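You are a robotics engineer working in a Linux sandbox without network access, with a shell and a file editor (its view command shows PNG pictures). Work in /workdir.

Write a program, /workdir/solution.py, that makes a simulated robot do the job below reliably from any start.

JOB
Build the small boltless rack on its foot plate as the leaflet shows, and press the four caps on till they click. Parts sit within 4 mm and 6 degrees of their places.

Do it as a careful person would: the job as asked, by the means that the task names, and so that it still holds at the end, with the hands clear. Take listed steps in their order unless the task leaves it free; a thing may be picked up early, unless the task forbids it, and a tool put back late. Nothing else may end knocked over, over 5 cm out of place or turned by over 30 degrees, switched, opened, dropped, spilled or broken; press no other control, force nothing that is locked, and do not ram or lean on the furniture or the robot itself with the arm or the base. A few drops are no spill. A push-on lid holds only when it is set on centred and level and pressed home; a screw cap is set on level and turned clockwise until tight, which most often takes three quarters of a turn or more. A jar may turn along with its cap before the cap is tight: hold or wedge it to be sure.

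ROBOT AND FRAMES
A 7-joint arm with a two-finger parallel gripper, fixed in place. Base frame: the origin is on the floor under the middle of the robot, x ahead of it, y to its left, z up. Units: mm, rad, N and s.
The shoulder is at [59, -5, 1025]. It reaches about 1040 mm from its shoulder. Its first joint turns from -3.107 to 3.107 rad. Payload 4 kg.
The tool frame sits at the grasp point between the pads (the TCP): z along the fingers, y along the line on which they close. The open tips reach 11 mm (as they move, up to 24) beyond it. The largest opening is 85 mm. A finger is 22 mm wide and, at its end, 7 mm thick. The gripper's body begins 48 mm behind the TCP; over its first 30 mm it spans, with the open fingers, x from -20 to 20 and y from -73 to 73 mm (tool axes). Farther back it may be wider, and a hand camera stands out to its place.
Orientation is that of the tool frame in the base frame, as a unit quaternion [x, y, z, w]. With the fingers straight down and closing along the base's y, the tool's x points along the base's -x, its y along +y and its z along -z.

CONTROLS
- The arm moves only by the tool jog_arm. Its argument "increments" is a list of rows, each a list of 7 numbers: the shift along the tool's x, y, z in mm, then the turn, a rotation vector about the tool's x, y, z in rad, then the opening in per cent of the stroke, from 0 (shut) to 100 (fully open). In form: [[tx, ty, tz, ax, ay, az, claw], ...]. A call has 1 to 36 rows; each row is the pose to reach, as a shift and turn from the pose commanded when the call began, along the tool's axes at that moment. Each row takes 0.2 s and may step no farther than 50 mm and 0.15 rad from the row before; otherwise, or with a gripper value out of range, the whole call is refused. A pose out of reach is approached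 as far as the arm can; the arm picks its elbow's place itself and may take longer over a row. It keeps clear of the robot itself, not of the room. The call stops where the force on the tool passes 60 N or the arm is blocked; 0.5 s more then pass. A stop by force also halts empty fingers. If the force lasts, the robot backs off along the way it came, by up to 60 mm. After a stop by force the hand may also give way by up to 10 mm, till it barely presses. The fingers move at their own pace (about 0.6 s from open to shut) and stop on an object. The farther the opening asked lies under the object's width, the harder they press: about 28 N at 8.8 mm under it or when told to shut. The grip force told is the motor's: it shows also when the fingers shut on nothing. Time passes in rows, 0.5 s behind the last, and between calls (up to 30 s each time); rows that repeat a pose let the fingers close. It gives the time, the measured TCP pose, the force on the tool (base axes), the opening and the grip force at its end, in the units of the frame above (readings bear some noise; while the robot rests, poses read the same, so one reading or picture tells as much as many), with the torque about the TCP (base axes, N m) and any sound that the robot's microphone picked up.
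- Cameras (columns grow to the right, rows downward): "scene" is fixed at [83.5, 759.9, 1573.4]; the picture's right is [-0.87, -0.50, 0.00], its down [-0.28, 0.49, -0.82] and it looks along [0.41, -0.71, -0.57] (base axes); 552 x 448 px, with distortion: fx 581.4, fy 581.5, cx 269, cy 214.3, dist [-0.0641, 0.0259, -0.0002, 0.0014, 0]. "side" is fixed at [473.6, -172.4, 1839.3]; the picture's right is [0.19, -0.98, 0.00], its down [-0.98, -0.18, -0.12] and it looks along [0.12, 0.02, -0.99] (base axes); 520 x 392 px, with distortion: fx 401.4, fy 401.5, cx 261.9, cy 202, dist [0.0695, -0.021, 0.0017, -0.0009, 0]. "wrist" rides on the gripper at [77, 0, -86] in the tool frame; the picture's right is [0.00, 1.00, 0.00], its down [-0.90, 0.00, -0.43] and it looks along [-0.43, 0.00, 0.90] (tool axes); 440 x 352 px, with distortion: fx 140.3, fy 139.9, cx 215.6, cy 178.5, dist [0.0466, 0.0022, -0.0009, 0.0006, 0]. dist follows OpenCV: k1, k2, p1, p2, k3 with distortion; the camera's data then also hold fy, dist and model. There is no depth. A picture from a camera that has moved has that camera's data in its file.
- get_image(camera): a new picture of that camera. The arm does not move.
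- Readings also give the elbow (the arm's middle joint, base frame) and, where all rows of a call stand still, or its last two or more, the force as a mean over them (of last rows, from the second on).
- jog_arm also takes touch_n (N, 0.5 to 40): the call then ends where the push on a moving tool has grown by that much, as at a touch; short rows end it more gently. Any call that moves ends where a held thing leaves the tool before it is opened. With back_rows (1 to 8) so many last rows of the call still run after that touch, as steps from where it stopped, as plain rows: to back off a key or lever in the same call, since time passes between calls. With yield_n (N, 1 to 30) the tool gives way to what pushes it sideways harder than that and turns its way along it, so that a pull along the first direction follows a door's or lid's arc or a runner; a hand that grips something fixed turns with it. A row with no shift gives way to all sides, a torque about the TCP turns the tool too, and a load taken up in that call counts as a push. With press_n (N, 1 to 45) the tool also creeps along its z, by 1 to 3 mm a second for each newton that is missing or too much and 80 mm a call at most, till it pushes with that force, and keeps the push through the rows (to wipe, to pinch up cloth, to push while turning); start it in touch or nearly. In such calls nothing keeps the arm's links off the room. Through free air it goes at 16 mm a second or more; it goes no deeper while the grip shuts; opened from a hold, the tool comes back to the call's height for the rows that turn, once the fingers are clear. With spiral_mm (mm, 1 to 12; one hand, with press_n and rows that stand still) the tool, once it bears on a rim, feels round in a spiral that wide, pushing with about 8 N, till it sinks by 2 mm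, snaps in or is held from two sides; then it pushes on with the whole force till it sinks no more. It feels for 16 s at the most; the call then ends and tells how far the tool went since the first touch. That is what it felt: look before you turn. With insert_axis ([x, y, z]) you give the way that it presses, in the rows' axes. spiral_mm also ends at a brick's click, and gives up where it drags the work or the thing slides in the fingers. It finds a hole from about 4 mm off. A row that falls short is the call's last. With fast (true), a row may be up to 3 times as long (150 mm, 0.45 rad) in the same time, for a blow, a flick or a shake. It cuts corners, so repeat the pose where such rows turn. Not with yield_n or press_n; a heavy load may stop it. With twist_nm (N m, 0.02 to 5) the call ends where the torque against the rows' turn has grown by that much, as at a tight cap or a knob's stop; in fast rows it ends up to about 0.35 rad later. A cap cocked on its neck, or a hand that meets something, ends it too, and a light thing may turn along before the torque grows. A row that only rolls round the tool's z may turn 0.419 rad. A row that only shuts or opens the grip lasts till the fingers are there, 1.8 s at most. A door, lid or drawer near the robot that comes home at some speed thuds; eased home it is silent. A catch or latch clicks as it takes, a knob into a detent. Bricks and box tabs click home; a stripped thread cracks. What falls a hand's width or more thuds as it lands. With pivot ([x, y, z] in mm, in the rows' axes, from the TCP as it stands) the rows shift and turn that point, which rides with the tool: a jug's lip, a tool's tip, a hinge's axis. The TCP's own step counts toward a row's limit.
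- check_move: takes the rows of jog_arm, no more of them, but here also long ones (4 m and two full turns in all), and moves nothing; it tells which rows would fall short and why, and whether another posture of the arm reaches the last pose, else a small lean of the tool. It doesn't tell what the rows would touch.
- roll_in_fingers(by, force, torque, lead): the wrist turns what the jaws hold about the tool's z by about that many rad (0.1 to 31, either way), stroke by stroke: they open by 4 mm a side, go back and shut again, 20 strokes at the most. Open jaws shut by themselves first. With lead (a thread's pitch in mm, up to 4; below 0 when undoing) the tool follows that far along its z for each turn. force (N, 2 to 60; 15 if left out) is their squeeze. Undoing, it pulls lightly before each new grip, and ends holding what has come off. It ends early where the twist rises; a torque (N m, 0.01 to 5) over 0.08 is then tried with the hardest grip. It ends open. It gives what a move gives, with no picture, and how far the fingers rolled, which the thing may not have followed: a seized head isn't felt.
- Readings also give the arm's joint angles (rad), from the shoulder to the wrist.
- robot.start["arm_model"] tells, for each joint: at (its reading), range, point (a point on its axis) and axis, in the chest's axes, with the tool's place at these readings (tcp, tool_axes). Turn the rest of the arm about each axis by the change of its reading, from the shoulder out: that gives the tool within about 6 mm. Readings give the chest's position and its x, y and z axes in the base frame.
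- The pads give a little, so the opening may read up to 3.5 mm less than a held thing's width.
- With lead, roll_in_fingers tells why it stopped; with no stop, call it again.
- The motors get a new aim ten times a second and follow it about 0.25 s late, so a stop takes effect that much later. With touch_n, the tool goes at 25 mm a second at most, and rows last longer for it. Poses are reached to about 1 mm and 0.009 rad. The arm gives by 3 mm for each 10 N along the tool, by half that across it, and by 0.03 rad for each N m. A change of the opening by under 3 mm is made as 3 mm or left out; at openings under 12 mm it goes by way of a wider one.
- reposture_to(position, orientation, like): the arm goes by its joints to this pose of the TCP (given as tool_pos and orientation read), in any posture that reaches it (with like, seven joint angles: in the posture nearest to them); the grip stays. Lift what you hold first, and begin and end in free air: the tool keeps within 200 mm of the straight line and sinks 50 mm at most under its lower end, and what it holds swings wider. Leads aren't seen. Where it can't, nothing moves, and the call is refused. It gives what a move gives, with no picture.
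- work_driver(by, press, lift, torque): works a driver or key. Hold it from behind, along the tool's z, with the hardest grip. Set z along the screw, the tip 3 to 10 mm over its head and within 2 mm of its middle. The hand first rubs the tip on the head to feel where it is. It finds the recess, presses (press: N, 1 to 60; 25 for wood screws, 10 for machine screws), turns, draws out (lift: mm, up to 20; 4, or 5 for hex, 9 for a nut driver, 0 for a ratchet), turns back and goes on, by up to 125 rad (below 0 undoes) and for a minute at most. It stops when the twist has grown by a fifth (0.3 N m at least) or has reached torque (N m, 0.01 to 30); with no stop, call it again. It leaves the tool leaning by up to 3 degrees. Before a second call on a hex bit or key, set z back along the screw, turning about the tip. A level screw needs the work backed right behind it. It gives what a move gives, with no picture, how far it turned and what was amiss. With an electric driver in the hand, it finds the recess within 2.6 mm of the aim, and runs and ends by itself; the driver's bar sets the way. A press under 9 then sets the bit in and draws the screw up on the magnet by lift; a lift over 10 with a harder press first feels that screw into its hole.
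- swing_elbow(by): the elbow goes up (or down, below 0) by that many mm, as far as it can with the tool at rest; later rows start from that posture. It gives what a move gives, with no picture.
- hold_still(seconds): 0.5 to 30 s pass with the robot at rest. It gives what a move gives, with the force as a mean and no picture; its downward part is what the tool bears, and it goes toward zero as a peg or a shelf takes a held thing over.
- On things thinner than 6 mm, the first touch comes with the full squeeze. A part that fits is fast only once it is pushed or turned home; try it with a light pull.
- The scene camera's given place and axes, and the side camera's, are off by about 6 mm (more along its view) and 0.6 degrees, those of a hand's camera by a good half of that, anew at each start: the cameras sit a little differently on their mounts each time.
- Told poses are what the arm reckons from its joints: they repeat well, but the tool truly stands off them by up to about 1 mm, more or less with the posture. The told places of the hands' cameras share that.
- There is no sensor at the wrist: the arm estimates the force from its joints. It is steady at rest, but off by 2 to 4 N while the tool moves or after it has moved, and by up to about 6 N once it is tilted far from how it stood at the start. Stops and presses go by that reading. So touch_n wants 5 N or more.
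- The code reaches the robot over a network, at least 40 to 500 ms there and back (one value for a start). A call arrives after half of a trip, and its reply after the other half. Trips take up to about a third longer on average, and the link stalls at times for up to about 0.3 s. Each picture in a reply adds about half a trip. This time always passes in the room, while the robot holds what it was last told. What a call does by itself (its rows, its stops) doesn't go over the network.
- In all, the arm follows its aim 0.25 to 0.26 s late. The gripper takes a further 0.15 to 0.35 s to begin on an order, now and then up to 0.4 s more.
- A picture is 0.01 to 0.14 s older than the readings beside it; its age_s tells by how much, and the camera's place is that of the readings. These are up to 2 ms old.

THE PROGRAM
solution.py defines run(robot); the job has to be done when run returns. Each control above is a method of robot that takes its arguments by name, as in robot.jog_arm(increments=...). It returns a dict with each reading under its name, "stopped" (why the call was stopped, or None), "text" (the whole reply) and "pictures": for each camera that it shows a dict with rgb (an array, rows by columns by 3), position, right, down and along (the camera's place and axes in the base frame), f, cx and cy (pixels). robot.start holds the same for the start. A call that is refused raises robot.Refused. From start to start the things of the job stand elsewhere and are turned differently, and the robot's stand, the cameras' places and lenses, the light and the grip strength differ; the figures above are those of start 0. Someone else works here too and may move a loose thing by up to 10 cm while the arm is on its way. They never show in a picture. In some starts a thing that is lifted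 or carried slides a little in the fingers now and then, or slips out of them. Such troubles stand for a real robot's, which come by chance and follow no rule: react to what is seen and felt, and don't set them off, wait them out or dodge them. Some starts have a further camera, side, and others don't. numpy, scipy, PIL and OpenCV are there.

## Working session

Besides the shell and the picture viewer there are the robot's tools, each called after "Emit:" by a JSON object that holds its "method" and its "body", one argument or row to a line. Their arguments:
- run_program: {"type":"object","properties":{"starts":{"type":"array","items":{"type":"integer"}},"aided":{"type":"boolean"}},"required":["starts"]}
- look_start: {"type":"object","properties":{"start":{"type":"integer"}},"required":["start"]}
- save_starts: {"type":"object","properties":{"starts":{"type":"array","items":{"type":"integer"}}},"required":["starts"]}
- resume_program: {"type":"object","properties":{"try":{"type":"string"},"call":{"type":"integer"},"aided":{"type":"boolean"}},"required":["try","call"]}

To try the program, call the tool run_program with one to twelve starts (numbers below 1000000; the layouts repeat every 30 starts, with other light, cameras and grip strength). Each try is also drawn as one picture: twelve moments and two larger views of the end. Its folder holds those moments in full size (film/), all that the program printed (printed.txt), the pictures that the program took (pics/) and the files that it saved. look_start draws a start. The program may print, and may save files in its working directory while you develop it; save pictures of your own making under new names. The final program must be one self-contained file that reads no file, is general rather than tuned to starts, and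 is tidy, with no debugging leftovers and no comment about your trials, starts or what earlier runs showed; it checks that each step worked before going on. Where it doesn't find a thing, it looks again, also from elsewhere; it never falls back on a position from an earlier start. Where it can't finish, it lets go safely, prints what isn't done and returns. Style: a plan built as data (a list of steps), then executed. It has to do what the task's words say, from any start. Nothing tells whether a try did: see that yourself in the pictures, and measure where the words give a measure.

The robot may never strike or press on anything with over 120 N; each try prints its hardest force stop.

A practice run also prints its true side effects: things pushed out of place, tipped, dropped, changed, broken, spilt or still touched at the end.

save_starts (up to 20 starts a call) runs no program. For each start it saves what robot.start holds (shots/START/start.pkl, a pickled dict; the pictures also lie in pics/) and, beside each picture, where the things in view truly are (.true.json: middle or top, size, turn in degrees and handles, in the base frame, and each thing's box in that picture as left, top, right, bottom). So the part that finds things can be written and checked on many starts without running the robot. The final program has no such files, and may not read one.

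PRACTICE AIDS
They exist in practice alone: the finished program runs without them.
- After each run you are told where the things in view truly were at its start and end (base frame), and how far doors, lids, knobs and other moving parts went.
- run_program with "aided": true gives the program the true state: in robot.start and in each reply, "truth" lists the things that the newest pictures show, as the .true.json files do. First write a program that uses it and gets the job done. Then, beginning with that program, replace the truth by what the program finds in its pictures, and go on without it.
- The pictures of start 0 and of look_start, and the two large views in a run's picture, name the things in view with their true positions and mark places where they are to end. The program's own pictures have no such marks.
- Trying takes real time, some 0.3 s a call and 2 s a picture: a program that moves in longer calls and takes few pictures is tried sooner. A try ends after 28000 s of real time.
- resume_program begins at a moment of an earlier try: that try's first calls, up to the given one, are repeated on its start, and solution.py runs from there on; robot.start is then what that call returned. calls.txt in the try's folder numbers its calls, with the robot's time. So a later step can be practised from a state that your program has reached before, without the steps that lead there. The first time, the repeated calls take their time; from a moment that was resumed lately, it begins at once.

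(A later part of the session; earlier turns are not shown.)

```bash
cd /workdir && cat src/f_arm.py && grep -B7 -A1 "fell out" runs/018_start28/log.txt | cut -c1-230; grep -B7 -A1 "fell out" runs/018_start22/log.txt | cut -c1-230
```

```text
# ---------------------------------------------------------------- the arm


class Trouble(Exception):
    """Something did not go as expected; the scene needs a new look."""


class Arm:
    """The robot's controls, in terms of tool poses in the base frame."""

    def __init__(self, robot):
        self.robot, self.claw, self.clicked = robot, 100.0, False
        self.note(robot.start)
        joints = np.array(robot.start['arm_model']['point']) + robot.start['chest position']
        self.shoulder = np.r_[joints[0, :2], joints[1, 2]]

    def note(self, reply):
        self.tool = pose(Rotation.from_quat(reply['orientation']).as_matrix(), reply['tool_pos'])
        self.opening, self.joints = reply['width'], np.array(reply['joint angles'])
        self.clicked |= any(line.startswith('heard') and ('snap' in line or 'click' in line)
                            for line in reply['text'].splitlines())

    def jog(self, Ts, **options):
        """One call through the poses. Returns the reply, whose 'stopped' tells of a touch."""
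        steps = inv(self.tool) @ np.array(Ts)
        rows = np.c_[steps[:, :3, 3], rotvec(steps[:, :3, :3]), np.full(len(steps), self.claw)]
        try:
            reply = self.robot.jog_arm(increments=rows.tolist(), **options)
        except self.robot.Refused as refusal:
            raise Trouble(f'a move was refused: {refusal}') from None
        self.note(reply)
        if 'left the tool' in (reply['stopped'] or ''):
            raise Trouble('the part fell out of the fingers')
        if 'out of reach' in reply['text']:
            raise Trouble('a pose was out of reach')
        if reply['stopped'] and not options:
            raise Trouble(f'the arm was stopped: {reply["stopped"]}')
        return reply

    def follow(self, Ts):
        """Goes through poses in free air, in as many calls as it takes, each of which ends at rest."""
        while len(Ts):
            turned = np.linalg.norm(rotvec((inv(self.tool) @ Ts)[:, :3, :3]), axis=1)
            count = min(33, max(1, np.argmax(np.r_[turned, 9] > 2.6)))
            self.jog(np.r_[Ts[:count], [Ts[:count][-1]] * 3])
            Ts = Ts[count:]

    def line(self, T, step):
        distance, angle = gap(self.tool, T)
        count = max(1, math.ceil(max(distance / step, angle / min(0.1, step / 100))))
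        twist = rotvec(self.tool[:3, :3].T @ T[:3, :3])
        return np.array([pose(self.tool[:3, :3] @ turn(twist, s), (1 - s) * self.tool[:3, 3] + s * T[:3, 3])
                         for s in np.arange(1, count + 1) / count])

    def move(self, T, step=20):
        self.follow(self.line(T, step))

    def reach(self, T):
        """Moves to a near pose unless the tool is as near to it as the arm can get it."""
        for _ in range(2):
            distance, angle = gap(self.tool, T)
            if distance > 1.2 or angle > 0.01:
                self.move(T, 10)

    def feel(self, T, force=7, step=2.5):
        """Moves straight to a pose unless something is touched first; tells whether it was."""
        while True:
            path = self.line(T, step)
            if self.jog(path[:36], touch_n=force)['stopped']:
                return True
            if len(path) <= 36:
                return False

    def bear_down(self, force):
        """Presses straight down with a force for two seconds."""
        self.jog([self.tool] * 10, press_n=force, insert_axis=(-self.tool[2, :3]).tolist())

    def grip(self, opening):
        """Sets the fingers; zero squeezes."""
        self.claw = min(100.0, opening / 0.85)
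        self.jog([self.tool] * 3)

    def reposture(self, T, joints):
        """Goes to a pose by the joints, into the posture nearest to the given one."""
        try:
            self.note(self.robot.reposture_to(position=T[:3, 3].tolist(), like=joints.tolist(),
                                              orientation=Rotation.from_matrix(T[:3, :3]).as_quat().tolist()))
        except self.robot.Refused:
            return False
        return True

    def picture(self):
        return self.robot.get_image(camera='wrist')['pictures']['wrist'], self.tool, self.opening


 222.6   confirm post [0.3, -0.1, -0.0] [0.0, -0.0, 2.9] [  0.63   0.96 123.45   0.02] T[-0.6, 0.4, -0.0] t0/0 y-0
 224.2    .73 jog 4  [250.1, 265.4, 950.2] F [-2.2, 0.7, -0.9] w 42.4 q3 -0.3 mean force: [-2.13, 0.62, -0.76]
 227.6    .74 jog 14 {'touch_n': 10} [249.3, 265.3, 884.1] F [-0.5, 2.2, 0.2] w 42.4 q3 -0.3 
 227.6   feel False left [-0.6, 0.2, -0.1] [-0.3, 0.0, -0.0]
 229.3    .75 jog 3  [249.5, 265.1, 884.0] F [-0.3, 2.0, -0.1] w 20.0 q3 -0.3 mean force: [-0.4, 2.0, 0.12]
 231.3    .76 jog 7  [249.8, 264.8, 914.1] F [-0.9, 0.5, -1.8] w 20.0 q3 -0.3 mean force: [-0.82, 0.55, -1.71]
 236.5    .77 jog 33  [550.9, 58.9, 966.4] F [-2.1, 0.8, 0.7] w 0.0 q3 0.1 stopped in row 24: the held thing left the tool; the commanded pose is now the measured one
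 236.5 TROUBLE the part fell out of the fingers
 236.5 RECOVER post 0.0
--
 481.8   confirm post [-0.1, 0.7, 0.0] [0.0, 0.0, -1.0] [  0.72   0.91 138.76   0.05] T[-0.4, -0.1, -0.1] t0/0 y0
 483.3    .158 jog 4  [645.7, 351.8, 950.3] F [0.5, 0.1, 0.5] w 42.4 q3 -0.3 mean force: [-0.12, 0.09, 0.86]
 486.7    .159 jog 14 {'touch_n': 10} [645.3, 352.1, 884.2] F [-1.1, -1.5, 0.9] w 42.4 q3 -0.3 
 486.7   feel False left [-0.2, 0.0, -0.3] [0.1, 0.0, 0.2]
 488.3    .160 jog 3  [645.3, 352.2, 884.6] F [-1.0, -1.5, 0.9] w 20.0 q3 -0.3 mean force: [-1.06, -1.48, 0.93]
 490.2    .161 jog 7  [645.5, 351.7, 914.5] F [-1.7, -0.9, -1.3] w 20.0 q3 -0.3 mean force: [-1.67, -0.97, -1.15]
 495.6    .162 jog 30  [402.7, 219.7, 1045.0] F [-0.8, -1.4, -0.7] w 0.0 q3 -0.3 heard: thud | stopped in row 22: the held thing left the tool; the commanded pose is now the measured one
 495.6 TROUBLE the part fell out of the fingers
 495.6 RECOVER post 0.0
--
 704.4   confirm deck [0.6, 0.4, -0.0] [0.0, 0.0, 0.0] [  0.79   0.97 197.22   0.01] T[-0.8, -0.2, -0.7] t0/0 y-0
 706.0    .232 jog 4  [786.3, 27.2, 827.0] F [-1.5, -1.3, 1.5] w 25.2 q3 -0.1 mean force: [-1.3, -1.18, 1.49]
 708.5    .233 jog 10 {'touch_n': 10} [786.6, 27.4, 778.3] F [0.1, -0.5, 0.5] w 25.2 q3 -0.1 
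 708.5   feel False left [0.2, -0.0, -0.4] [-0.0, -0.0, -0.0]
 710.3    .234 jog 3  [786.5, 27.3, 778.5] F [-1.2, -1.2, 0.2] w 3.2 q3 -0.1 mean force: [-0.97, -1.09, 0.0]
 712.3    .235 jog 7  [786.2, 27.4, 808.4] F [-0.8, 0.3, -1.6] w 3.2 q3 -0.1 mean force: [-1.03, -0.21, -1.6]
 715.0    .236 jog 36  [721.8, 24.4, 890.0] F [0.5, -0.5, 1.0] w 0.0 q3 -0.1 stopped in row 6: the held thing left the tool; the commanded pose is now the measured one
 715.0 TROUBLE the part fell out of the fingers
 715.0 RECOVER deck 0.0
 774.8   confirm cap [-0.4, -0.8, -0.0] [0.0, -0.0, -0.8] [ 0.94  0.91 51.76  0.06] T[1.1, 0.5, -0.4] t0/0 y0
 776.9    .254 jog 4  [586.2, 167.7, 812.4] F [-0.3, 0.9, 0.2] w 48.8 q3 0.2 mean force: [-0.2, 0.94, 0.15] | stops so far: 2
 779.8    .255 jog 10 {'touch_n': 10} [587.2, 167.7, 766.7] F [0.2, -0.1, 0.9] w 48.8 q3 0.1 stops so far: 2
 779.8   feel False left [0.3, 0.2, -0.2] [-0.0, 0.2, 0.4]
 781.6    .256 jog 3  [587.1, 167.8, 766.5] F [0.3, -0.1, 0.9] w 26.9 q3 0.1 mean force: [0.25, -0.12, 0.91] | stops so far: 2
 783.9    .257 jog 7  [586.7, 167.4, 797.1] F [-0.6, 0.3, -0.9] w 26.9 q3 0.2 mean force: [-0.68, 0.19, -0.77] | stops so far: 2
 787.0    .258 jog 22  [657.9, -10.0, 962.1] F [0.3, -0.3, -0.7] w 0.0 q3 0.2 heard: thud | stops so far: 2 | stopped in row 12: the held thing left the tool; the commanded pose is now the measured one
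 787.0 TROUBLE the part fell out of the fingers
 787.0 RECOVER cap 0.0
```

View /workdir/runs/018_start28/film.png

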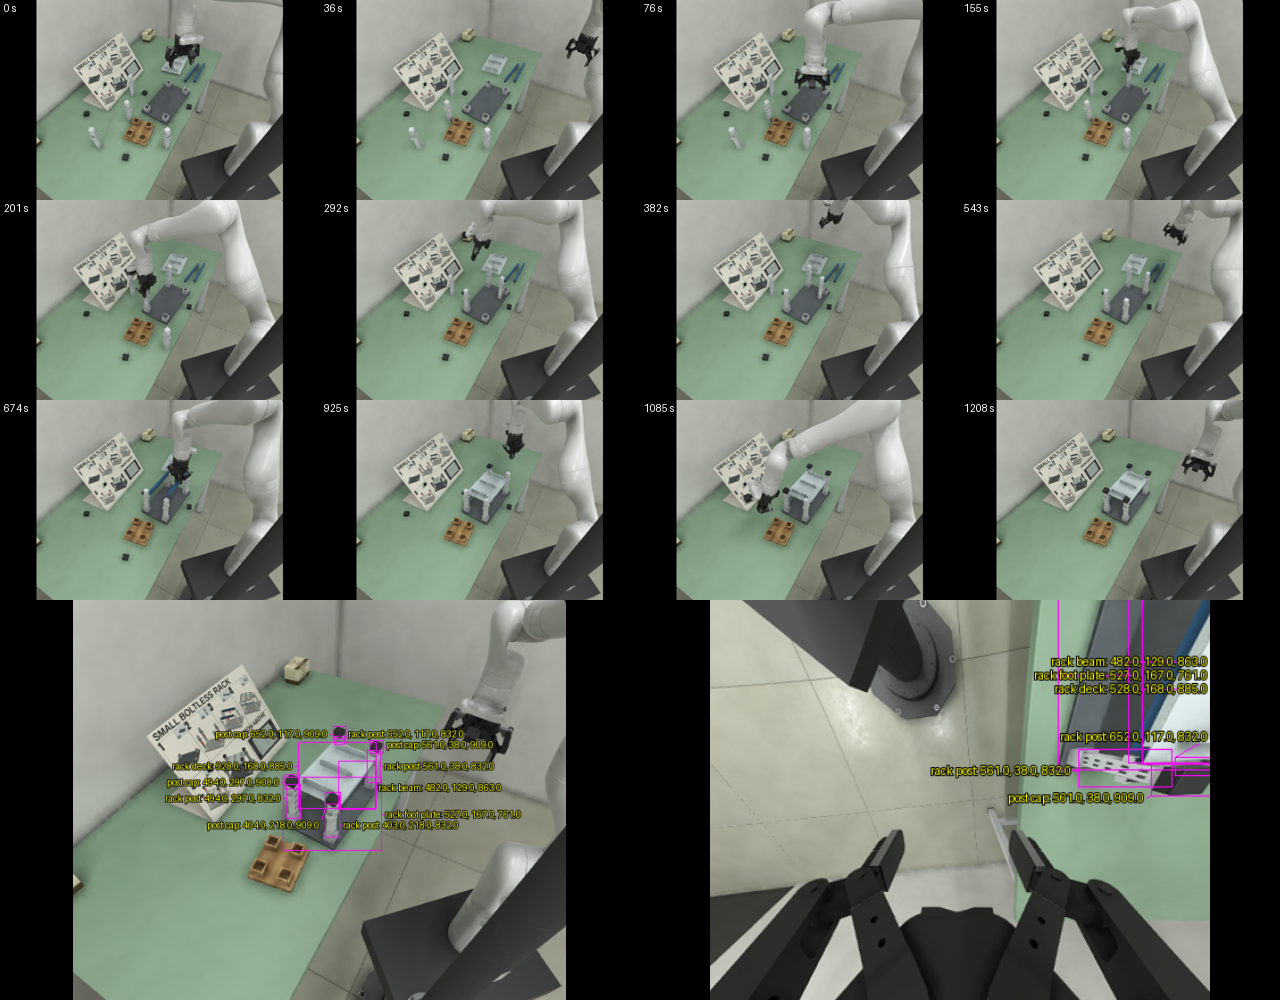

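```bash
cd /workdir && cat src/b_parts.py && (OMP_NUM_THREADS=1 nohup python tsim.py move 1 40 > /tmp/move1.txt 2>&1 &) ; (OMP_NUM_THREADS=1 nohup python tsim.py drop 1 60 > /tmp/drop1.txt 2>&1 &); sleep 1
```

```text
# ---------------------------------------------------------------- the parts

TABLE = 740.0
GREEN, WHITE, GREY, DARK, BLUE, WOOD = range(6)
SOCKET_X, SOCKET_Y, SOCKET_FLOOR, SOCKET_TOP = 120.0, 60.0, 12.0, 42.0
POST_LENGTH, POCKET_TOP, CAP_DEPTH = 160.0, 114.0, 12.5


def box(x, y, z):
    """A box from three ranges; a single number r stands for -r to r."""
    return np.array([r if np.ndim(r) else (-r, r) for r in (x, y, z)], float).T


def mirrored(b, axis):
    other = b[::-1].copy()
    other[:, axis] *= -1
    return [b, np.sort(other, axis=0)]


def sleeve(x, y, inner, outer, z):
    walls = mirrored(box((inner, outer), outer, z), 0) + mirrored(box(inner, (inner, outer), z), 1)
    return [wall + (x, y, 0) for wall in walls]


def skin(boxes, step):
    """Points on the faces of boxes, their edges included."""
    points = []
    for low, high in boxes:
        grid = np.stack(np.meshgrid(*[spaced(a, b, step) for a, b in zip(low, high)]), -1).reshape(-1, 3)
        points.append(grid[(np.isclose(grid, low) | np.isclose(grid, high)).any(1)])
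    return np.concatenate(points)


class Shape:
    """A rigid thing made of coloured boxes, with sample points on its edges and faces."""

    def __init__(self, name, coloured, solid, step, marks=np.zeros((0, 13))):
        self.name, self.colour, self.marks = name, coloured[0][0], marks
        self.boxes = np.array([b for colour, boxes in coloured for b in boxes])
        self.solid = np.array(solid)
        self.low, self.high = self.solid[:, 0].min(0), self.solid[:, 1].max(0)
        self.middle = (self.low + self.high) / 2
        self.corners = skin(self.solid, 1e3)
        self.points = skin(self.solid, 8)
        colours = [colour for colour, boxes in coloured for b in boxes]
        body = Boxes([(np.eye(4), self.boxes)])
        edges, faces = [], []
        for b, colour in zip(self.boxes, colours):
            pitch = step * (3 if (b[1] - b[0]).max() > 250 else 1)
            for i, j, k in ((0, 1, 2), (1, 2, 0), (2, 0, 1)):
                ei, ej, ek = np.eye(3)[[i, j, k]]
                for sj, sk in itertools.product((0, 1), repeat=2):
                    edges += [np.r_[s * ei + b[sj, j] * ej + b[sk, k] * ek, ei,
                                    (2 * sj - 1) * ej, (2 * sk - 1) * ek, colour] for s in centred(*b[:, i], pitch)]
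                for sk in (0, 1):
                    faces += [np.r_[s * ei + r * ej + b[sk, k] * ek, (2 * sk - 1) * ek, colour]
                              for s in centred(*b[:, i], 2 * pitch) for r in centred(*b[:, j], 2 * pitch)]
        edges, faces = np.array(edges), np.array(faces)
        p, n1, n2 = edges[:, :3], edges[:, 6:9], edges[:, 9:12]
        convex = np.all([body.distance(p + 0.2 * d) > 0 for d in (n1 + n2, n1 - n2, n2 - n1)], 0)
        self.edges = edges[convex]
        self.faces = faces[body.distance(faces[:, :3] + 0.2 * faces[:, 3:6]) > 0]


def post_marks():
    """Edge samples of the dark slots on two faces of a post, each a knife's edge that shows from the front."""
    rows = []
    for side, x, z in itertools.product((-1, 1), (-3.7, 3.7), 17.4 + 22.5 * np.arange(6)):
        middle, normal = np.array([x, 10.15 * side, z]), side * Y
        for out, along, half, stops in ((X, Z, 1.6, (-2.5, 2.5)), (Z, X, 5.0, (-0.4, 0.4))):
            rows += [np.r_[middle + sign * half * out + s * along, along, normal, 0.01 * sign * out - normal, DARK]
                     for sign in (-1, 1) for s in stops]
    return np.array(rows)


def make_shapes():
    sockets = [(i * SOCKET_X, j * SOCKET_Y) for i in (-1, 1) for j in (-1, 1)]
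    slab, rise = box(145, 85, (0, SOCKET_FLOOR)), (SOCKET_FLOOR, SOCKET_TOP)
    walls = [wall for x, y in sockets for wall in sleeve(x, y, 11.1, 14.5, rise)]
    plate = Shape('foot plate', [(GREY, [slab]), (WHITE, walls)],
                  [slab] + [box(14.5, 14.5, rise) + (x, y, 0) for x, y in sockets], 4)

    shaft, pocket = box(10, 10, (0, POST_LENGTH)), (POCKET_TOP - 14, POCKET_TOP)
    loop = [box((16, 18), 10, pocket)] + mirrored(box((10, 16), (8, 10), pocket), 1)
    post = Shape('post', [(WHITE, [shaft] + [b for wall in loop for b in mirrored(wall, 0)])],
                 [shaft, box(18, 10, pocket)], 3, post_marks())

    bar = [box(101, 6, (0, 24))] + mirrored(box((101, 109), 6, (14.4, 24)), 0) + \
        mirrored(box((105.8, 109), 6, (2, 14.4)), 0)
    beam = Shape('beam', [(BLUE, bar)], [box(109, 6, (0, 24))], 3)

    sheet = [box(108.5, 70.5, (8, 11))] + mirrored(box(95, (66.5, 69.5), (0, 8)), 1)
    ribs = [box(1.5, 50, (11, 36)) + (x, 0, 0) for x in (-85.3, 0, 85.3)]
    deck = Shape('deck', [(WHITE, sheet + ribs)], sheet + ribs, 5)

    cap = Shape('cap', [(DARK, sleeve(0, 0, 11, 13.5, (0, CAP_DEPTH)) + [box(13.5, 13.5, (CAP_DEPTH, 17))])],
                [box(13.5, 13.5, (0, 17))], 2.5)

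    stand = [box(65, 60, (0, 16))]
    stand += [box(17.6, 17.6, (16, 40)) + (i * 40, j * 35, 0) for i in (-1, 1) for j in (-1, 1)]
    holder = Shape('post holder', [(WOOD, stand)], stand, 5)
    leaflet = Shape('leaflet', [(WHITE, [box(210, (0, 1), (0, 300))])], [box(212, (-3, 150), (-4, 302))], 5)
    return plate, post, beam, deck, cap, holder, leaflet


PLATE, POST, BEAM, DECK, CAP, HOLDER, LEAFLET = make_shapes()
LEAFLET_LEAN = 0.524
WANTED = {PLATE: 1, LEAFLET: 1, HOLDER: 1, DECK: 1, BEAM: 2, POST: 4, CAP: 4}


class Part:
    """A thing of the job and what is known of where it is."""

    def __init__(self, shape, T):
        self.shape, self.T = shape, T

    @property
    def centre(self):
        return apply(self.T, self.shape.middle)


# ---------------------------------------------------------------- the hand


def tip_reach(opening):
    """How far the finger tips stand beyond the tool point."""
    return math.sqrt(57.5 ** 2 - (opening / 2 - 5.7) ** 2) - 33


def finger_boxes(opening):
    w, tip = opening / 2, tip_reach(opening)
    finger = [box(11, (w, w + 7.5), (tip - 38, tip)),
              box(8, (w + 5, w + 15), (tip - 45, tip - 19)),
              box(14, (w + 5, w + 32), (tip - 66, tip - 38))]
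    return [b for piece in finger for b in mirrored(piece, 1)]


def body_boxes(opening):
    return [box(20, max(62, opening / 2 + 31), (-100, -46)), box(42, 44, (-170, -66)),
            box((-60, -36), 21, (-128, -78))]


CAMERA_BOXES = [box((62, 104), 15, (-135, -80)), box((40, 96), 48, (-170, -135))]
```

Emit:
{"method": "run_program", "body": {
  "starts": [120,123,127,128,129,130,131,134]
}}

```text
start 120: the program ran to its end; ended at 945 s after 293 calls; force stops 0; side effects: none; picture: runs/019_start120/film.png
truly, at the start (base frame, mm): rack foot plate middle [672.0, -153.0, 761.0], turned -97.0 degrees; rack post middle [841.0, -146.0, 820.0], turned -162.0 degrees; rack post middle [662.0, 55.0, 820.0], turned -134.0 degrees; rack post middle [575.0, 115.0, 837.0], turned 174.0 degrees; rack post middle [592.0, 185.0, 820.0], turned -102.0 degrees; rack beam middle [625.0, -441.0, 752.0], turned -108.0 degrees; rack beam middle [554.0, -451.0, 752.0], turned 92.0 degrees; rack deck middle [760.0, -479.0, 758.0], turned -92.0 degrees; post cap middle [568.0, 48.0, 748.0], turned 141.0 degrees; post cap middle [581.0, 116.0, 748.0], turned 49.0 degrees; post cap middle [507.0, -72.0, 748.0], turned -21.0 degrees; post cap middle [930.0, 100.0, 748.0], turned 76.0 degrees
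truly, at the end (base frame, mm): rack foot plate middle [672.0, -153.0, 761.0], turned -97.0 degrees; rack post middle [627.0, -26.0, 832.0], turned 84.0 degrees; rack post middle [746.0, -41.0, 832.0], turned -97.0 degrees; rack post middle [598.0, -264.0, 832.0], turned 83.0 degrees; rack post middle [717.0, -279.0, 832.0], turned -97.0 degrees; rack beam middle [613.0, -146.0, 863.0], turned 83.0 degrees; rack beam middle [732.0, -160.0, 863.0], turned 83.0 degrees; rack deck middle [673.0, -153.0, 885.0], turned -97.0 degrees; post cap middle [598.0, -264.0, 908.0], turned 83.0 degrees; post cap middle [717.0, -279.0, 908.0], turned 83.0 degrees; post cap middle [746.0, -41.0, 908.0], turned 83.0 degrees; post cap middle [627.0, -26.0, 908.0], turned 174.0 degrees
The rack is built and its four caps have clicked home.

start 123: the program ran to its end; ended at 753 s after 281 calls; force stops 0; side effects: none; picture: runs/019_start123/film.png
truly, at the start (base frame, mm): rack foot plate middle [575.0, -122.0, 761.0], turned -102.0 degrees; rack post middle [613.0, 159.0, 836.0], turned 163.0 degrees; rack post middle [724.0, -156.0, 820.0], turned 151.0 degrees; rack post middle [731.0, -32.0, 820.0], turned 49.0 degrees; rack post middle [455.0, 99.0, 820.0], turned -102.0 degrees; rack beam middle [565.0, -468.0, 752.0], turned 87.0 degrees; rack beam middle [485.0, -489.0, 752.0], turned -85.0 degrees; rack deck middle [729.0, -399.0, 758.0], turned -13.0 degrees; post cap middle [775.0, 121.0, 748.0], turned -62.0 degrees; post cap middle [509.0, 229.0, 748.0], turned -103.0 degrees; post cap middle [431.0, 253.0, 748.0], turned 162.0 degrees; post cap middle [500.0, -319.0, 748.0], turned -4.0 degrees; post holder middle [621.0, 156.0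, 760.0], turned -90.0 degrees
truly, at the end (base frame, mm): rack foot plate middle [575.0, -122.0, 761.0], turned -102.0 degrees; rack post middle [659.0, -17.0, 832.0], turned 78.0 degrees; rack post middle [542.0, 8.0, 832.0], turned -102.0 degrees; rack post middle [492.0, -227.0, 832.0], turned 78.0 degrees; rack post middle [609.0, -252.0, 832.0], turned -102.0 degrees; rack beam middle [516.0, -109.0, 863.0], turned 78.0 degrees; rack beam middle [634.0, -135.0, 863.0], turned -102.0 degrees; rack deck middle [576.0, -121.0, 885.0], turned 78.0 degrees; post cap middle [542.0, 8.0, 909.0], turned -103.0 degrees; post cap middle [659.0, -17.0, 909.0], turned -102.0 degrees; post cap middle [492.0, -227.0, 909.0], turned 78.0 degrees; post cap middle [609.0, -252.0, 909.0], turned -12.0 degrees; post holder middle [621.0, 156.0, 760.0], turned -90.0 degrees
The rack is built and its four caps have clicked home.

start 127: the program ran to its end; ended at 849 s after 324 calls; force stops 0; side effects: none; picture: runs/019_start127/film.png
truly, at the start (base frame, mm): rack foot plate middle [578.0, -253.0, 761.0], turned -91.0 degrees; rack post middle [777.0, 100.0, 820.0], turned -39.0 degrees; rack post middle [587.0, -3.0, 820.0], turned 132.0 degrees; rack post middle [577.0, 115.0, 820.0], turned -23.0 degrees; rack post middle [758.0, -24.0, 820.0], turned 75.0 degrees; rack beam middle [400.0, -416.0, 752.0], turned -92.0 degrees; rack beam middle [500.0, -526.0, 752.0], turned -94.0 degrees; rack deck middle [655.0, -585.0, 758.0], turned -118.0 degrees; post cap middle [536.0, -31.0, 748.0], turned 102.0 degrees; post cap middle [740.0, -143.0, 748.0], turned -132.0 degrees; post cap middle [640.0, 140.0, 748.0], turned 11.0 degrees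; post cap middle [573.0, 36.0, 748.0], turned 35.0 degrees
truly, at the end (base frame, mm): rack foot plate middle [578.0, -253.0, 761.0], turned -91.0 degrees; rack post middle [520.0, -132.0, 832.0], turned 89.0 degrees; rack post middle [640.0, -135.0, 832.0], turned 89.0 degrees; rack post middle [516.0, -371.0, 832.0], turned -91.0 degrees; rack post middle [636.0, -374.0, 832.0], turned 89.0 degrees; rack beam middle [638.0, -254.0, 863.0], turned -91.0 degrees; rack beam middle [518.0, -251.0, 863.0], turned -91.0 degrees; rack deck middle [578.0, -253.0, 885.0], turned -91.0 degrees; post cap middle [520.0, -132.0, 909.0], turned 89.0 degrees; post cap middle [636.0, -373.0, 909.0], turned 179.0 degrees; post cap middle [640.0, -135.0, 908.0], turned -1.0 degrees; post cap middle [516.0, -371.0, 908.0], turned 0.0 degrees; post holder middle [685.0, -14.0, 760.0], turned -92.0 degrees
lay the deck on: the deck is not where it was
The rack is built and its four caps have clicked home.

start 128: the program ran to its end; ended at 918 s after 295 calls; force stops 0; side effects: none; picture: runs/019_start128/film.png
truly, at the start (base frame, mm): rack foot plate middle [604.0, -120.0, 761.0], turned 178.0 degrees; rack post middle [713.0, 141.0, 820.0], turned -26.0 degrees; rack post middle [700.0, 52.0, 820.0], turned -47.0 degrees; rack post middle [562.0, 219.0, 820.0], turned -92.0 degrees; rack post middle [629.0, 323.0, 820.0], turned -146.0 degrees; rack beam middle [566.0, -345.0, 752.0], turned -75.0 degrees; rack beam middle [498.0, -350.0, 752.0], turned -95.0 degrees; rack deck middle [752.0, -418.0, 758.0], turned -92.0 degrees; post cap middle [505.0, 118.0, 748.0], turned -96.0 degrees; post cap middle [532.0, 33.0, 748.0], turned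 -35.0 degrees; post cap middle [524.0, 311.0, 748.0], turned -163.0 degrees; post cap middle [501.0, 224.0, 748.0], turned -65.0 degrees
truly, at the end (base frame, mm): rack foot plate middle [604.0, -120.0, 761.0], turned 178.0 degrees; rack post middle [488.0, -55.0, 832.0], turned 178.0 degrees; rack post middle [727.0, -65.0, 832.0], turned 178.0 degrees; rack post middle [722.0, -185.0, 832.0], turned -2.0 degrees; rack post middle [483.0, -175.0, 832.0], turned 178.0 degrees; rack beam middle [602.0, -180.0, 863.0], turned -3.0 degrees; rack beam middle [608.0, -60.0, 863.0], turned -2.0 degrees; rack deck middle [605.0, -121.0, 885.0], turned 178.0 degrees; post cap middle [484.0, -175.0, 908.0], turned -93.0 degrees; post cap middle [488.0, -55.0, 908.0], turned -93.0 degrees; post cap middle [722.0, -185.0, 908.0], turned 88.0 degrees; post cap middle [727.0, -65.0, 908.0], turned 178.0 degrees
The rack is built and its four caps have clicked home.

start 129: the program ran to its end; ended at 894 s after 324 calls; force stops 0; side effects: none; picture: runs/019_start129/film.png
truly, at the start (base frame, mm): rack foot plate middle [732.0, -188.0, 761.0], turned 97.0 degrees; rack post middle [806.0, 37.0, 820.0], turned -41.0 degrees; rack post middle [606.0, 306.0, 820.0], turned -31.0 degrees; rack post middle [521.0, -102.0, 820.0], turned 91.0 degrees; rack post middle [622.0, 218.0, 820.0], turned 151.0 degrees; rack beam middle [622.0, -510.0, 752.0], turned -94.0 degrees; rack beam middle [514.0, -389.0, 752.0], turned 105.0 degrees; rack deck middle [731.0, -518.0, 758.0], turned 89.0 degrees; post cap middle [693.0, 10.0, 748.0], turned 89.0 degrees; post cap middle [503.0, -3.0, 748.0], turned 146.0 degrees; post cap middle [491.0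, -174.0, 748.0], turned -58.0 degrees; post cap middle [587.0, -268.0, 748.0], turned 170.0 degrees; post holder middle [723.0, 130.0, 760.0], turned -90.0 degrees
truly, at the end (base frame, mm): rack foot plate middle [732.0, -188.0, 761.0], turned 97.0 degrees; rack post middle [806.0, -298.0, 832.0], turned -83.0 degrees; rack post middle [776.0, -61.0, 832.0], turned -83.0 degrees; rack post middle [657.0, -76.0, 832.0], turned 98.0 degrees; rack post middle [688.0, -314.0, 832.0], turned 97.0 degrees; rack beam middle [791.0, -180.0, 863.0], turned -83.0 degrees; rack beam middle [673.0, -195.0, 863.0], turned 98.0 degrees; rack deck middle [731.0, -187.0, 885.0], turned 98.0 degrees; post cap middle [806.0, -298.0, 908.0], turned -173.0 degrees; post cap middle [656.0, -76.0, 909.0], turned 98.0 degrees; post cap middle [688.0, -313.0, 908.0], turned 98.0 degrees; post cap middle [776.0, -62.0, 908.0], turned -83.0 degrees
stand post 4: the part fell out of the fingers
The rack is built and its four caps have clicked home.

start 130: the program ran to its end; ended at 751 s after 282 calls; force stops 0; side effects: none; picture: runs/019_start130/film.png
truly, at the start (base frame, mm): rack foot plate middle [646.0, -146.0, 761.0], turned -92.0 degrees; rack post middle [808.0, 118.0, 820.0], turned -100.0 degrees; rack post middle [545.0, 311.0, 820.0], turned 77.0 degrees; rack post middle [561.0, 85.0, 820.0], turned 97.0 degrees; rack post middle [778.0, -73.0, 820.0], turned -86.0 degrees; rack beam middle [580.0, -497.0, 752.0], turned -87.0 degrees; rack beam middle [498.0, -346.0, 752.0], turned 90.0 degrees; rack deck middle [725.0, -567.0, 758.0], turned 70.0 degrees; post cap middle [505.0, -16.0, 748.0], turned -125.0 degrees; post cap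 middle [512.0, -70.0, 748.0], turned -160.0 degrees; post cap middle [500.0, 161.0, 748.0], turned -166.0 degrees; post cap middle [606.0, 64.0, 748.0], turned 91.0 degrees; post holder middle [723.0, 130.0, 760.0], turned -90.0 degrees
truly, at the end (base frame, mm): rack foot plate middle [646.0, -146.0, 761.0], turned -92.0 degrees; rack post middle [591.0, -24.0, 832.0], turned 88.0 degrees; rack post middle [582.0, -264.0, 832.0], turned 88.0 degrees; rack post middle [711.0, -29.0, 832.0], turned 88.0 degrees; rack post middle [702.0, -268.0, 832.0], turned -92.0 degrees; rack beam middle [587.0, -144.0, 863.0], turned -92.0 degrees; rack beam middle [706.0, -149.0, 863.0], turned 88.0 degrees; rack deck middle [647.0, -146.0, 885.0], turned 88.0 degrees; post cap middle [582.0, -263.0, 908.0], turned 178.0 degrees; post cap middle [591.0, -24.0, 908.0], turned -92.0 degrees; post cap middle [702.0, -268.0, 908.0], turned -92.0 degrees; post cap middle [711.0, -29.0, 908.0], turned 88.0 degrees
The rack is built and its four caps have clicked home.

start 131: the program ran to its end; ended at 927 s after 309 calls; force stops 0; side effects: none; picture: runs/019_start131/film.png
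truly, at the start (base frame, mm): rack foot plate middle [700.0, -184.0, 761.0], turned 83.0 degrees; rack post middle [793.0, 107.0, 836.0], turned -77.0 degrees; rack post middle [520.0, -37.0, 820.0], turned 99.0 degrees; rack post middle [626.0, -5.0, 756.0], turned -123.0 degrees; rack post middle [571.0, 156.0, 820.0], turned 142.0 degrees; rack beam middle [474.0, -558.0, 752.0], turned -86.0 degrees; rack beam middle [513.0, -510.0, 752.0], turned -92.0 degrees; rack deck middle [670.0, -522.0, 758.0], turned 20.0 degrees; post cap middle [486.0, -133.0, 748.0], turned 113.0 degrees; post cap middle [553.0, 33.0, 748.0], turned -173.0 degrees; post cap middle [857.0, 127.0, 748.0], turned 132.0 degrees; post cap middle [544.0, -157.0, 748.0], turned 24.0 degrees; post holder middle [740.0, 113.0, 760.0], turned -108.0 degrees
truly, at the end (base frame, mm): rack foot plate middle [700.0, -184.0, 761.0], turned 83.0 degrees; rack post middle [745.0, -311.0, 832.0], turned -97.0 degrees; rack post middle [626.0, -296.0, 832.0], turned 83.0 degrees; rack post middle [655.0, -58.0, 832.0], turned -97.0 degrees; rack post middle [775.0, -73.0, 832.0], turned 83.0 degrees; rack beam middle [759.0, -191.0, 863.0], turned -97.0 degrees; rack beam middle [641.0, -177.0, 863.0], turned -97.0 degrees; rack deck middle [700.0, -184.0, 885.0], turned 82.0 degrees; post cap middle [627.0, -295.0, 909.0], turned 173.0 degrees; post cap middle [745.0, -310.0, 908.0], turned -97.0 degrees; post cap middle [656.0, -59.0, 909.0], turned 84.0 degrees; post cap middle [775.0, -73.0, 908.0], turned 83.0 degrees
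The rack is built and its four caps have clicked home.

start 134: the program ran to its end; ended at 777 s after 272 calls; force stops 0; side effects: none; picture: runs/019_start134/film.png
truly, at the start (base frame, mm): rack foot plate middle [629.0, -117.0, 761.0], turned 1.0 degrees; rack post middle [466.0, 228.0, 820.0], turned 35.0 degrees; rack post middle [534.0, 314.0, 820.0], turned -4.0 degrees; rack post middle [477.0, 50.0, 820.0], turned -139.0 degrees; rack post middle [562.0, 16.0, 820.0], turned -67.0 degrees; rack beam middle [495.0, -383.0, 752.0], turned 88.0 degrees; rack beam middle [409.0, -540.0, 752.0], turned 93.0 degrees; rack deck middle [717.0, -470.0, 758.0], turned 150.0 degrees; post cap middle [418.0, 42.0, 748.0], turned -55.0 degrees; post cap middle [691.0, 36.0, 748.0], turned -2.0 degrees; post cap middle [532.0, 23.0, 748.0], turned -89.0 degrees; post cap middle [801.0, 206.0, 748.0], turned 68.0 degrees
truly, at the end (base frame, mm): rack foot plate middle [629.0, -117.0, 761.0], turned 1.0 degrees; rack post middle [508.0, -60.0, 832.0], turned 1.0 degrees; rack post middle [750.0, -175.0, 832.0], turned 1.0 degrees; rack post middle [511.0, -180.0, 832.0], turned -179.0 degrees; rack post middle [747.0, -54.0, 832.0], turned 1.0 degrees; rack beam middle [627.0, -57.0, 863.0], turned -179.0 degrees; rack beam middle [630.0, -177.0, 863.0], turned -179.0 degrees; rack deck middle [629.0, -117.0, 885.0], turned -179.0 degrees; post cap middle [508.0, -59.0, 909.0], turned -89.0 degrees; post cap middle [749.0, -175.0, 908.0], turned 2.0 degrees; post cap middle [511.0, -180.0, 908.0], turned -89.0 degrees; post cap middle [746.0, -54.0, 908.0], turned 91.0 degrees
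The rack is built and its four caps have clicked home.
```

```bash
cd /workdir && wc -l /tmp/move1.txt /tmp/drop1.txt && grep -E "FAIL|LOOP|NOPRESS|Error" /tmp/move1.txt | cut -c1-200; echo; grep -E "FAIL|LOOP|NOPRESS|Error" /tmp/drop1.txt | cut -c1-200; pgrep -f tsim
```

```text
  35 /tmp/move1.txt
  27 /tmp/drop1.txt
  62 total

018_start28 set cap 4 on at [417. 180. 766.] up [ 0. -1.  0.] sep 1  FAIL hemmed 125s
017_start19 set cap 4 on at [ 487. -235.  766.] up [ 0. -1.  0.] sep 1  FAIL hemmed 88s
6519
6521
```

Emit:
{"method": "run_program", "body": {
  "starts": [121,122,125,132,133,136,137,138]
}}

```text
start 121: the program ran to its end; ended at 841 s after 279 calls; force stops 0; side effects: none; picture: runs/020_start121/film.png
truly, at the start (base frame, mm): rack foot plate middle [602.0, -265.0, 761.0], turned 179.0 degrees; rack post middle [730.0, 128.0, 820.0], turned 88.0 degrees; rack post middle [452.0, -92.0, 820.0], turned -86.0 degrees; rack post middle [509.0, 202.0, 820.0], turned 48.0 degrees; rack post middle [716.0, -144.0, 820.0], turned -93.0 degrees; rack beam middle [513.0, -653.0, 752.0], turned -71.0 degrees; rack beam middle [401.0, -443.0, 752.0], turned 97.0 degrees; rack deck middle [689.0, -536.0, 758.0], turned 60.0 degrees; post cap middle [645.0, -82.0, 748.0], turned -146.0 degrees; post cap middle [519.0, 0.0, 748.0], turned -165.0 degrees; post cap middle [529.0, 109.0, 748.0], turned -94.0 degrees; post cap middle [556.0, 52.0, 748.0], turned -165.0 degrees
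truly, at the end (base frame, mm): rack foot plate middle [602.0, -265.0, 761.0], turned 179.0 degrees; rack post middle [483.0, -204.0, 832.0], turned 0.0 degrees; rack post middle [721.0, -326.0, 832.0], turned 0.0 degrees; rack post middle [722.0, -206.0, 832.0], turned 179.0 degrees; rack post middle [482.0, -324.0, 832.0], turned 179.0 degrees; rack beam middle [603.0, -205.0, 863.0], turned 0.0 degrees; rack beam middle [602.0, -325.0, 863.0], turned 179.0 degrees; rack deck middle [602.0, -265.0, 885.0], turned 0.0 degrees; post cap middle [722.0, -206.0, 909.0], turned -90.0 degrees; post cap middle [483.0, -203.0, 909.0], turned 179.0 degrees; post cap middle [483.0, -324.0, 909.0], turned -89.0 degrees; post cap middle [721.0, -326.0, 908.0], turned -90.0 degrees; post holder middle [673.0, 30.0, 760.0], turned -90.0 degrees
The rack is built and its four caps have clicked home.

start 122: the program ran to its end; ended at 825 s after 282 calls; force stops 0; side effects: none; picture: runs/020_start122/film.png
truly, at the start (base frame, mm): rack foot plate middle [555.0, -137.0, 761.0], turned -62.0 degrees; rack post middle [499.0, 118.0, 820.0], turned 107.0 degrees; rack post middle [584.0, 151.0, 820.0], turned -138.0 degrees; rack post middle [437.0, 191.0, 756.0], turned 85.0 degrees; rack post middle [775.0, 179.0, 820.0], turned -79.0 degrees; rack beam middle [514.0, -437.0, 752.0], turned -95.0 degrees; rack beam middle [462.0, -471.0, 752.0], turned -97.0 degrees; rack deck middle [680.0, -476.0, 758.0], turned -53.0 degrees; post cap middle [802.0, 272.0, 748.0], turned 39.0 degrees; post cap middle [766.0, 119.0, 748.0], turned 76.0 degrees; post cap middle [579.0, 213.0, 748.0], turned 131.0 degrees; post cap middle [473.0, 299.0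, 748.0], turned 91.0 degrees
truly, at the end (base frame, mm): rack foot plate middle [555.0, -137.0, 761.0], turned -62.0 degrees; rack post middle [665.0, -215.0, 832.0], turned 118.0 degrees; rack post middle [559.0, -271.0, 832.0], turned -62.0 degrees; rack post middle [446.0, -60.0, 832.0], turned 118.0 degrees; rack post middle [552.0, -4.0, 832.0], turned -62.0 degrees; rack beam middle [503.0, -166.0, 863.0], turned -62.0 degrees; rack beam middle [609.0, -110.0, 863.0], turned -62.0 degrees; rack deck middle [556.0, -137.0, 885.0], turned -62.0 degrees; post cap middle [446.0, -61.0, 908.0], turned -62.0 degrees; post cap middle [553.0, -4.0, 909.0], turned 118.0 degrees; post cap middle [559.0, -271.0, 908.0], turned 118.0 degrees; post cap middle [665.0, -215.0, 909.0], turned 28.0 degrees; post holder middle [673.0, 130.0, 760.0], turned -90.0 degrees
The rack is built and its four caps have clicked home.

start 125: the program ran to its end; ended at 1346 s after 440 calls; force stops 0; side effects: none; picture: runs/020_start125/film.png
truly, at the start (base frame, mm): rack foot plate middle [470.0, -101.0, 761.0], turned -90.0 degrees; rack post middle [591.0, 1.0, 820.0], turned -61.0 degrees; rack post middle [579.0, 219.0, 820.0], turned -150.0 degrees; rack post middle [790.0, 7.0, 750.0], turned -16.0 degrees; rack post middle [594.0, 135.0, 820.0], turned -176.0 degrees; rack beam middle [507.0, -399.0, 752.0], turned -88.0 degrees; rack beam middle [425.0, -434.0, 752.0], turned -93.0 degrees; rack deck middle [620.0, -420.0, 758.0], turned -89.0 degrees; post cap middle [489.0, 364.0, 748.0], turned 32.0 degrees; post cap middle [674.0, -26.0, 748.0], turned 62.0 degrees; post cap middle [720.0, -96.0, 748.0], turned -42.0 degrees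; post cap middle [825.0, 116.0, 748.0], turned -43.0 degrees
truly, at the end (base frame, mm): rack foot plate middle [470.0, -101.0, 761.0], turned -90.0 degrees; rack post middle [530.0, -221.0, 832.0], turned -90.0 degrees; rack post middle [410.0, -221.0, 832.0], turned -90.0 degrees; rack post middle [410.0, 18.0, 832.0], turned 90.0 degrees; rack post middle [530.0, 19.0, 832.0], turned 90.0 degrees; rack beam middle [410.0, -101.0, 863.0], turned -90.0 degrees; rack beam middle [531.0, -101.0, 863.0], turned -90.0 degrees; rack deck middle [471.0, -102.0, 885.0], turned -90.0 degrees; post cap middle [530.0, -221.0, 909.0], turned 0.0 degrees; post cap middle [530.0, 18.0, 908.0], turned 90.0 degrees; post cap middle [410.0, -221.0, 908.0], turned 0.0 degrees; post cap middle [410.0, 18.0, 908.0], turned 90.0 degrees
hook in beam 2: the part fell out of the fingers
hook in beam 2: the part fell out of the fingers
set cap 4 on: the part fell out of the fingers
The rack is built and its four caps have clicked home.

start 132: the program ran to its end; ended at 1053 s after 368 calls; force stops 0; side effects: none; picture: runs/020_start132/film.png
truly, at the start (base frame, mm): rack foot plate middle [488.0, -216.0, 761.0], turned -109.0 degrees; rack post middle [353.0, 38.0, 820.0], turned 128.0 degrees; rack post middle [679.0, -251.0, 820.0], turned 55.0 degrees; rack post middle [489.0, -4.0, 820.0], turned -108.0 degrees; rack post middle [701.0, 13.0, 756.0], turned -177.0 degrees; rack beam middle [475.0, -507.0, 752.0], turned -85.0 degrees; rack beam middle [402.0, -543.0, 752.0], turned -79.0 degrees; rack deck middle [635.0, -585.0, 758.0], turned -27.0 degrees; post cap middle [745.0, 145.0, 748.0], turned -51.0 degrees; post cap middle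 [420.0, 47.0, 748.0], turned -128.0 degrees; post cap middle [645.0, -46.0, 748.0], turned 92.0 degrees; post cap middle [611.0, 188.0, 748.0], turned -95.0 degrees; post holder middle [558.0, 56.0, 760.0], turned -87.0 degrees
truly, at the end (base frame, mm): rack foot plate middle [488.0, -216.0, 761.0], turned -109.0 degrees; rack post middle [392.0, -309.0, 832.0], turned 71.0 degrees; rack post middle [584.0, -122.0, 832.0], turned 71.0 degrees; rack post middle [506.0, -349.0, 832.0], turned -109.0 degrees; rack post middle [470.0, -83.0, 832.0], turned 71.0 degrees; rack beam middle [432.0, -196.0, 863.0], turned -109.0 degrees; rack beam middle [544.0, -235.0, 863.0], turned -109.0 degrees; rack deck middle [488.0, -216.0, 885.0], turned -109.0 degrees; post cap middle [392.0, -309.0, 909.0], turned -109.0 degrees; post cap middle [470.0, -83.0, 909.0], turned 160.0 degrees; post cap middle [506.0, -348.0, 908.0], turned 71.0 degrees; post cap middle [584.0, -121.0, 909.0], turned 161.0 degrees; post holder middle [558.0, 56.0, 760.0], turned -87.0 degrees
set cap 2 on: the fingers did not close on the cap
The rack is built and its four caps have clicked home.

start 133: the program ran to its end; ended at 974 s after 360 calls; force stops 0; side effects: none; picture: runs/020_start133/film.png
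truly, at the start (base frame, mm): rack foot plate middle [621.0, -87.0, 761.0], turned -81.0 degrees; rack post middle [463.0, 127.0, 820.0], turned -133.0 degrees; rack post middle [590.0, 251.0, 750.0], turned 103.0 degrees; rack post middle [519.0, 332.0, 820.0], turned -161.0 degrees; rack post middle [763.0, 164.0, 820.0], turned -179.0 degrees; rack beam middle [534.0, -420.0, 752.0], turned -103.0 degrees; rack beam middle [467.0, -321.0, 752.0], turned -89.0 degrees; rack deck middle [670.0, -390.0, 758.0], turned -101.0 degrees; post cap middle [808.0, 159.0, 748.0], turned 133.0 degrees; post cap middle [697.0, 297.0, 748.0], turned -85.0 degrees; post cap middle [578.0, 201.0, 748.0], turned 115.0 degrees; post cap middle [459.0, -145.0, 748.0], turned 174.0 degrees; post holder middle [673.0, 179.0, 760.0], turned -90.0 degrees; rack leaflet middle [940.0, -145.0, 873.0], turned -82.0 degrees
truly, at the end (base frame, mm): rack foot plate middle [621.0, -87.0, 761.0], turned -81.0 degrees; rack post middle [699.0, -197.0, 832.0], turned -81.0 degrees; rack post middle [543.0, 22.0, 832.0], turned -81.0 degrees; rack post middle [662.0, 40.0, 832.0], turned 99.0 degrees; rack post middle [581.0, -215.0, 832.0], turned 99.0 degrees; rack beam middle [562.0, -97.0, 863.0], turned -81.0 degrees; rack beam middle [681.0, -78.0, 863.0], turned -81.0 degrees; rack deck middle [622.0, -87.0, 885.0], turned -81.0 degrees; post cap middle [543.0, 22.0, 908.0], turned 10.0 degrees; post cap middle [699.0, -196.0, 908.0], turned -81.0 degrees; post cap middle [662.0, 40.0, 908.0], turned 99.0 degrees; post cap middle [581.0, -215.0, 908.0], turned -81.0 degrees
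lay the deck on: the part fell out of the fingers
The rack is built and its four caps have clicked home.

start 136: the program ran to its end; ended at 797 s after 286 calls; force stops 0; side effects: none; picture: runs/020_start136/film.png
truly, at the start (base frame, mm): rack foot plate middle [649.0, -96.0, 761.0], turned 164.0 degrees; rack post middle [487.0, 202.0, 820.0], turned 4.0 degrees; rack post middle [850.0, 176.0, 820.0], turned -11.0 degrees; rack post middle [637.0, 348.0, 820.0], turned 84.0 degrees; rack post middle [694.0, 202.0, 836.0], turned -28.0 degrees; rack beam middle [521.0, -379.0, 752.0], turned -96.0 degrees; rack beam middle [473.0, -399.0, 752.0], turned -94.0 degrees; rack deck middle [674.0, -528.0, 758.0], turned 109.0 degrees; post cap middle [519.0, 246.0, 748.0], turned 80.0 degrees; post cap middle [568.0, 386.0, 748.0], turned -122.0 degrees; post cap middle [711.0, 323.0, 748.0], turned 60.0 degrees; post cap middle [500.0, 140.0, 748.0], turned 71.0 degrees
truly, at the end (base frame, mm): rack foot plate middle [649.0, -96.0, 761.0], turned 164.0 degrees; rack post middle [551.0, -6.0, 832.0], turned -16.0 degrees; rack post middle [517.0, -121.0, 832.0], turned 164.0 degrees; rack post middle [748.0, -187.0, 832.0], turned -16.0 degrees; rack post middle [781.0, -72.0, 832.0], turned -16.0 degrees; rack beam middle [632.0, -154.0, 863.0], turned -16.0 degrees; rack beam middle [666.0, -39.0, 863.0], turned -16.0 degrees; rack deck middle [649.0, -96.0, 885.0], turned 164.0 degrees; post cap middle [552.0, -6.0, 908.0], turned 74.0 degrees; post cap middle [781.0, -72.0, 908.0], turned 163.0 degrees; post cap middle [747.0, -187.0, 908.0], turned -16.0 degrees; post cap middle [517.0, -121.0, 909.0], turned 74.0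 degrees
The rack is built and its four caps have clicked home.

start 137: the program ran to its end; ended at 902 s after 302 calls; force stops 0; side effects: none; picture: runs/020_start137/film.png
truly, at the start (base frame, mm): rack foot plate middle [628.0, -135.0, 761.0], turned -179.0 degrees; rack post middle [476.0, 9.0, 820.0], turned -99.0 degrees; rack post middle [765.0, 35.0, 750.0], turned 16.0 degrees; rack post middle [685.0, -15.0, 756.0], turned -28.0 degrees; rack post middle [577.0, 273.0, 820.0], turned 2.0 degrees; rack beam middle [637.0, -290.0, 752.0], turned -169.0 degrees; rack beam middle [470.0, -368.0, 752.0], turned 108.0 degrees; rack deck middle [682.0, -519.0, 758.0], turned 70.0 degrees; post cap middle [498.0, 259.0, 748.0], turned -67.0 degrees; post cap middle [433.0, -22.0, 748.0], turned 6.0 degrees; post cap middle [463.0, 112.0, 748.0], turned -54.0 degrees; post cap middle [781.0, 181.0, 748.0], turned 52.0 degrees; post holder middle [588.0, 114.0, 760.0], turned -114.0 degrees
truly, at the end (base frame, mm): rack foot plate middle [628.0, -135.0, 761.0], turned -179.0 degrees; rack post middle [747.0, -74.0, 832.0], turned 1.0 degrees; rack post middle [509.0, -196.0, 832.0], turned -179.0 degrees; rack post middle [508.0, -76.0, 832.0], turned -179.0 degrees; rack post middle [749.0, -194.0, 832.0], turned 1.0 degrees; rack beam middle [628.0, -75.0, 863.0], turned -179.0 degrees; rack beam middle [629.0, -195.0, 863.0], turned -179.0 degrees; rack deck middle [628.0, -135.0, 885.0], turned 1.0 degrees; post cap middle [748.0, -194.0, 908.0], turned -178.0 degrees; post cap middle [508.0, -76.0, 909.0], turned 91.0 degrees; post cap middle [510.0, -196.0, 908.0], turned -90.0 degrees; post cap middle [747.0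, -74.0, 908.0], turned 0.0 degrees; post holder middle [588.0, 114.0, 760.0], turned -114.0 degrees
The rack is built and its four caps have clicked home.

start 138: the program ran to its end; ended at 917 s after 296 calls; force stops 0; side effects: none; picture: runs/020_start138/film.png
truly, at the start (base frame, mm): rack foot plate middle [543.0, -145.0, 761.0], turned -156.0 degrees; rack post middle [408.0, 269.0, 820.0], turned -82.0 degrees; rack post middle [494.0, -4.0, 750.0], turned 89.0 degrees; rack post middle [688.0, 59.0, 820.0], turned 179.0 degrees; rack post middle [385.0, 162.0, 820.0], turned -159.0 degrees; rack beam middle [471.0, -430.0, 752.0], turned 86.0 degrees; rack beam middle [375.0, -420.0, 752.0], turned -88.0 degrees; rack deck middle [631.0, -512.0, 758.0], turned 130.0 degrees; post cap middle [502.0, 299.0, 748.0], turned 92.0 degrees; post cap middle [394.0, 35.0, 748.0], turned -118.0 degrees; post cap middle [574.0, 255.0, 748.0], turned 33.0 degrees; post cap middle [753.0, 216.0, 748.0], turned 82.0 degrees; post holder middle [605.0, 84.0, 760.0], turned -85.0 degrees
truly, at the end (base frame, mm): rack foot plate middle [543.0, -145.0, 761.0], turned -156.0 degrees; rack post middle [677.0, -151.0, 832.0], turned -156.0 degrees; rack post middle [409.0, -138.0, 832.0], turned -157.0 degrees; rack post middle [628.0, -42.0, 832.0], turned 24.0 degrees; rack post middle [458.0, -248.0, 832.0], turned 24.0 degrees; rack beam middle [519.0, -90.0, 863.0], turned -156.0 degrees; rack beam middle [567.0, -199.0, 863.0], turned 24.0 degrees; rack deck middle [543.0, -144.0, 885.0], turned -156.0 degrees; post cap middle [628.0, -42.0, 908.0], turned 114.0 degrees; post cap middle [410.0, -138.0, 909.0], turned 114.0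 degrees; post cap middle [677.0, -152.0, 909.0], turned 24.0 degrees; post cap middle [458.0, -248.0, 908.0], turned 24.0 degrees; post holder middle [605.0, 84.0, 760.0], turned -85.0 degrees
The rack is built and its four caps have clicked home.
```

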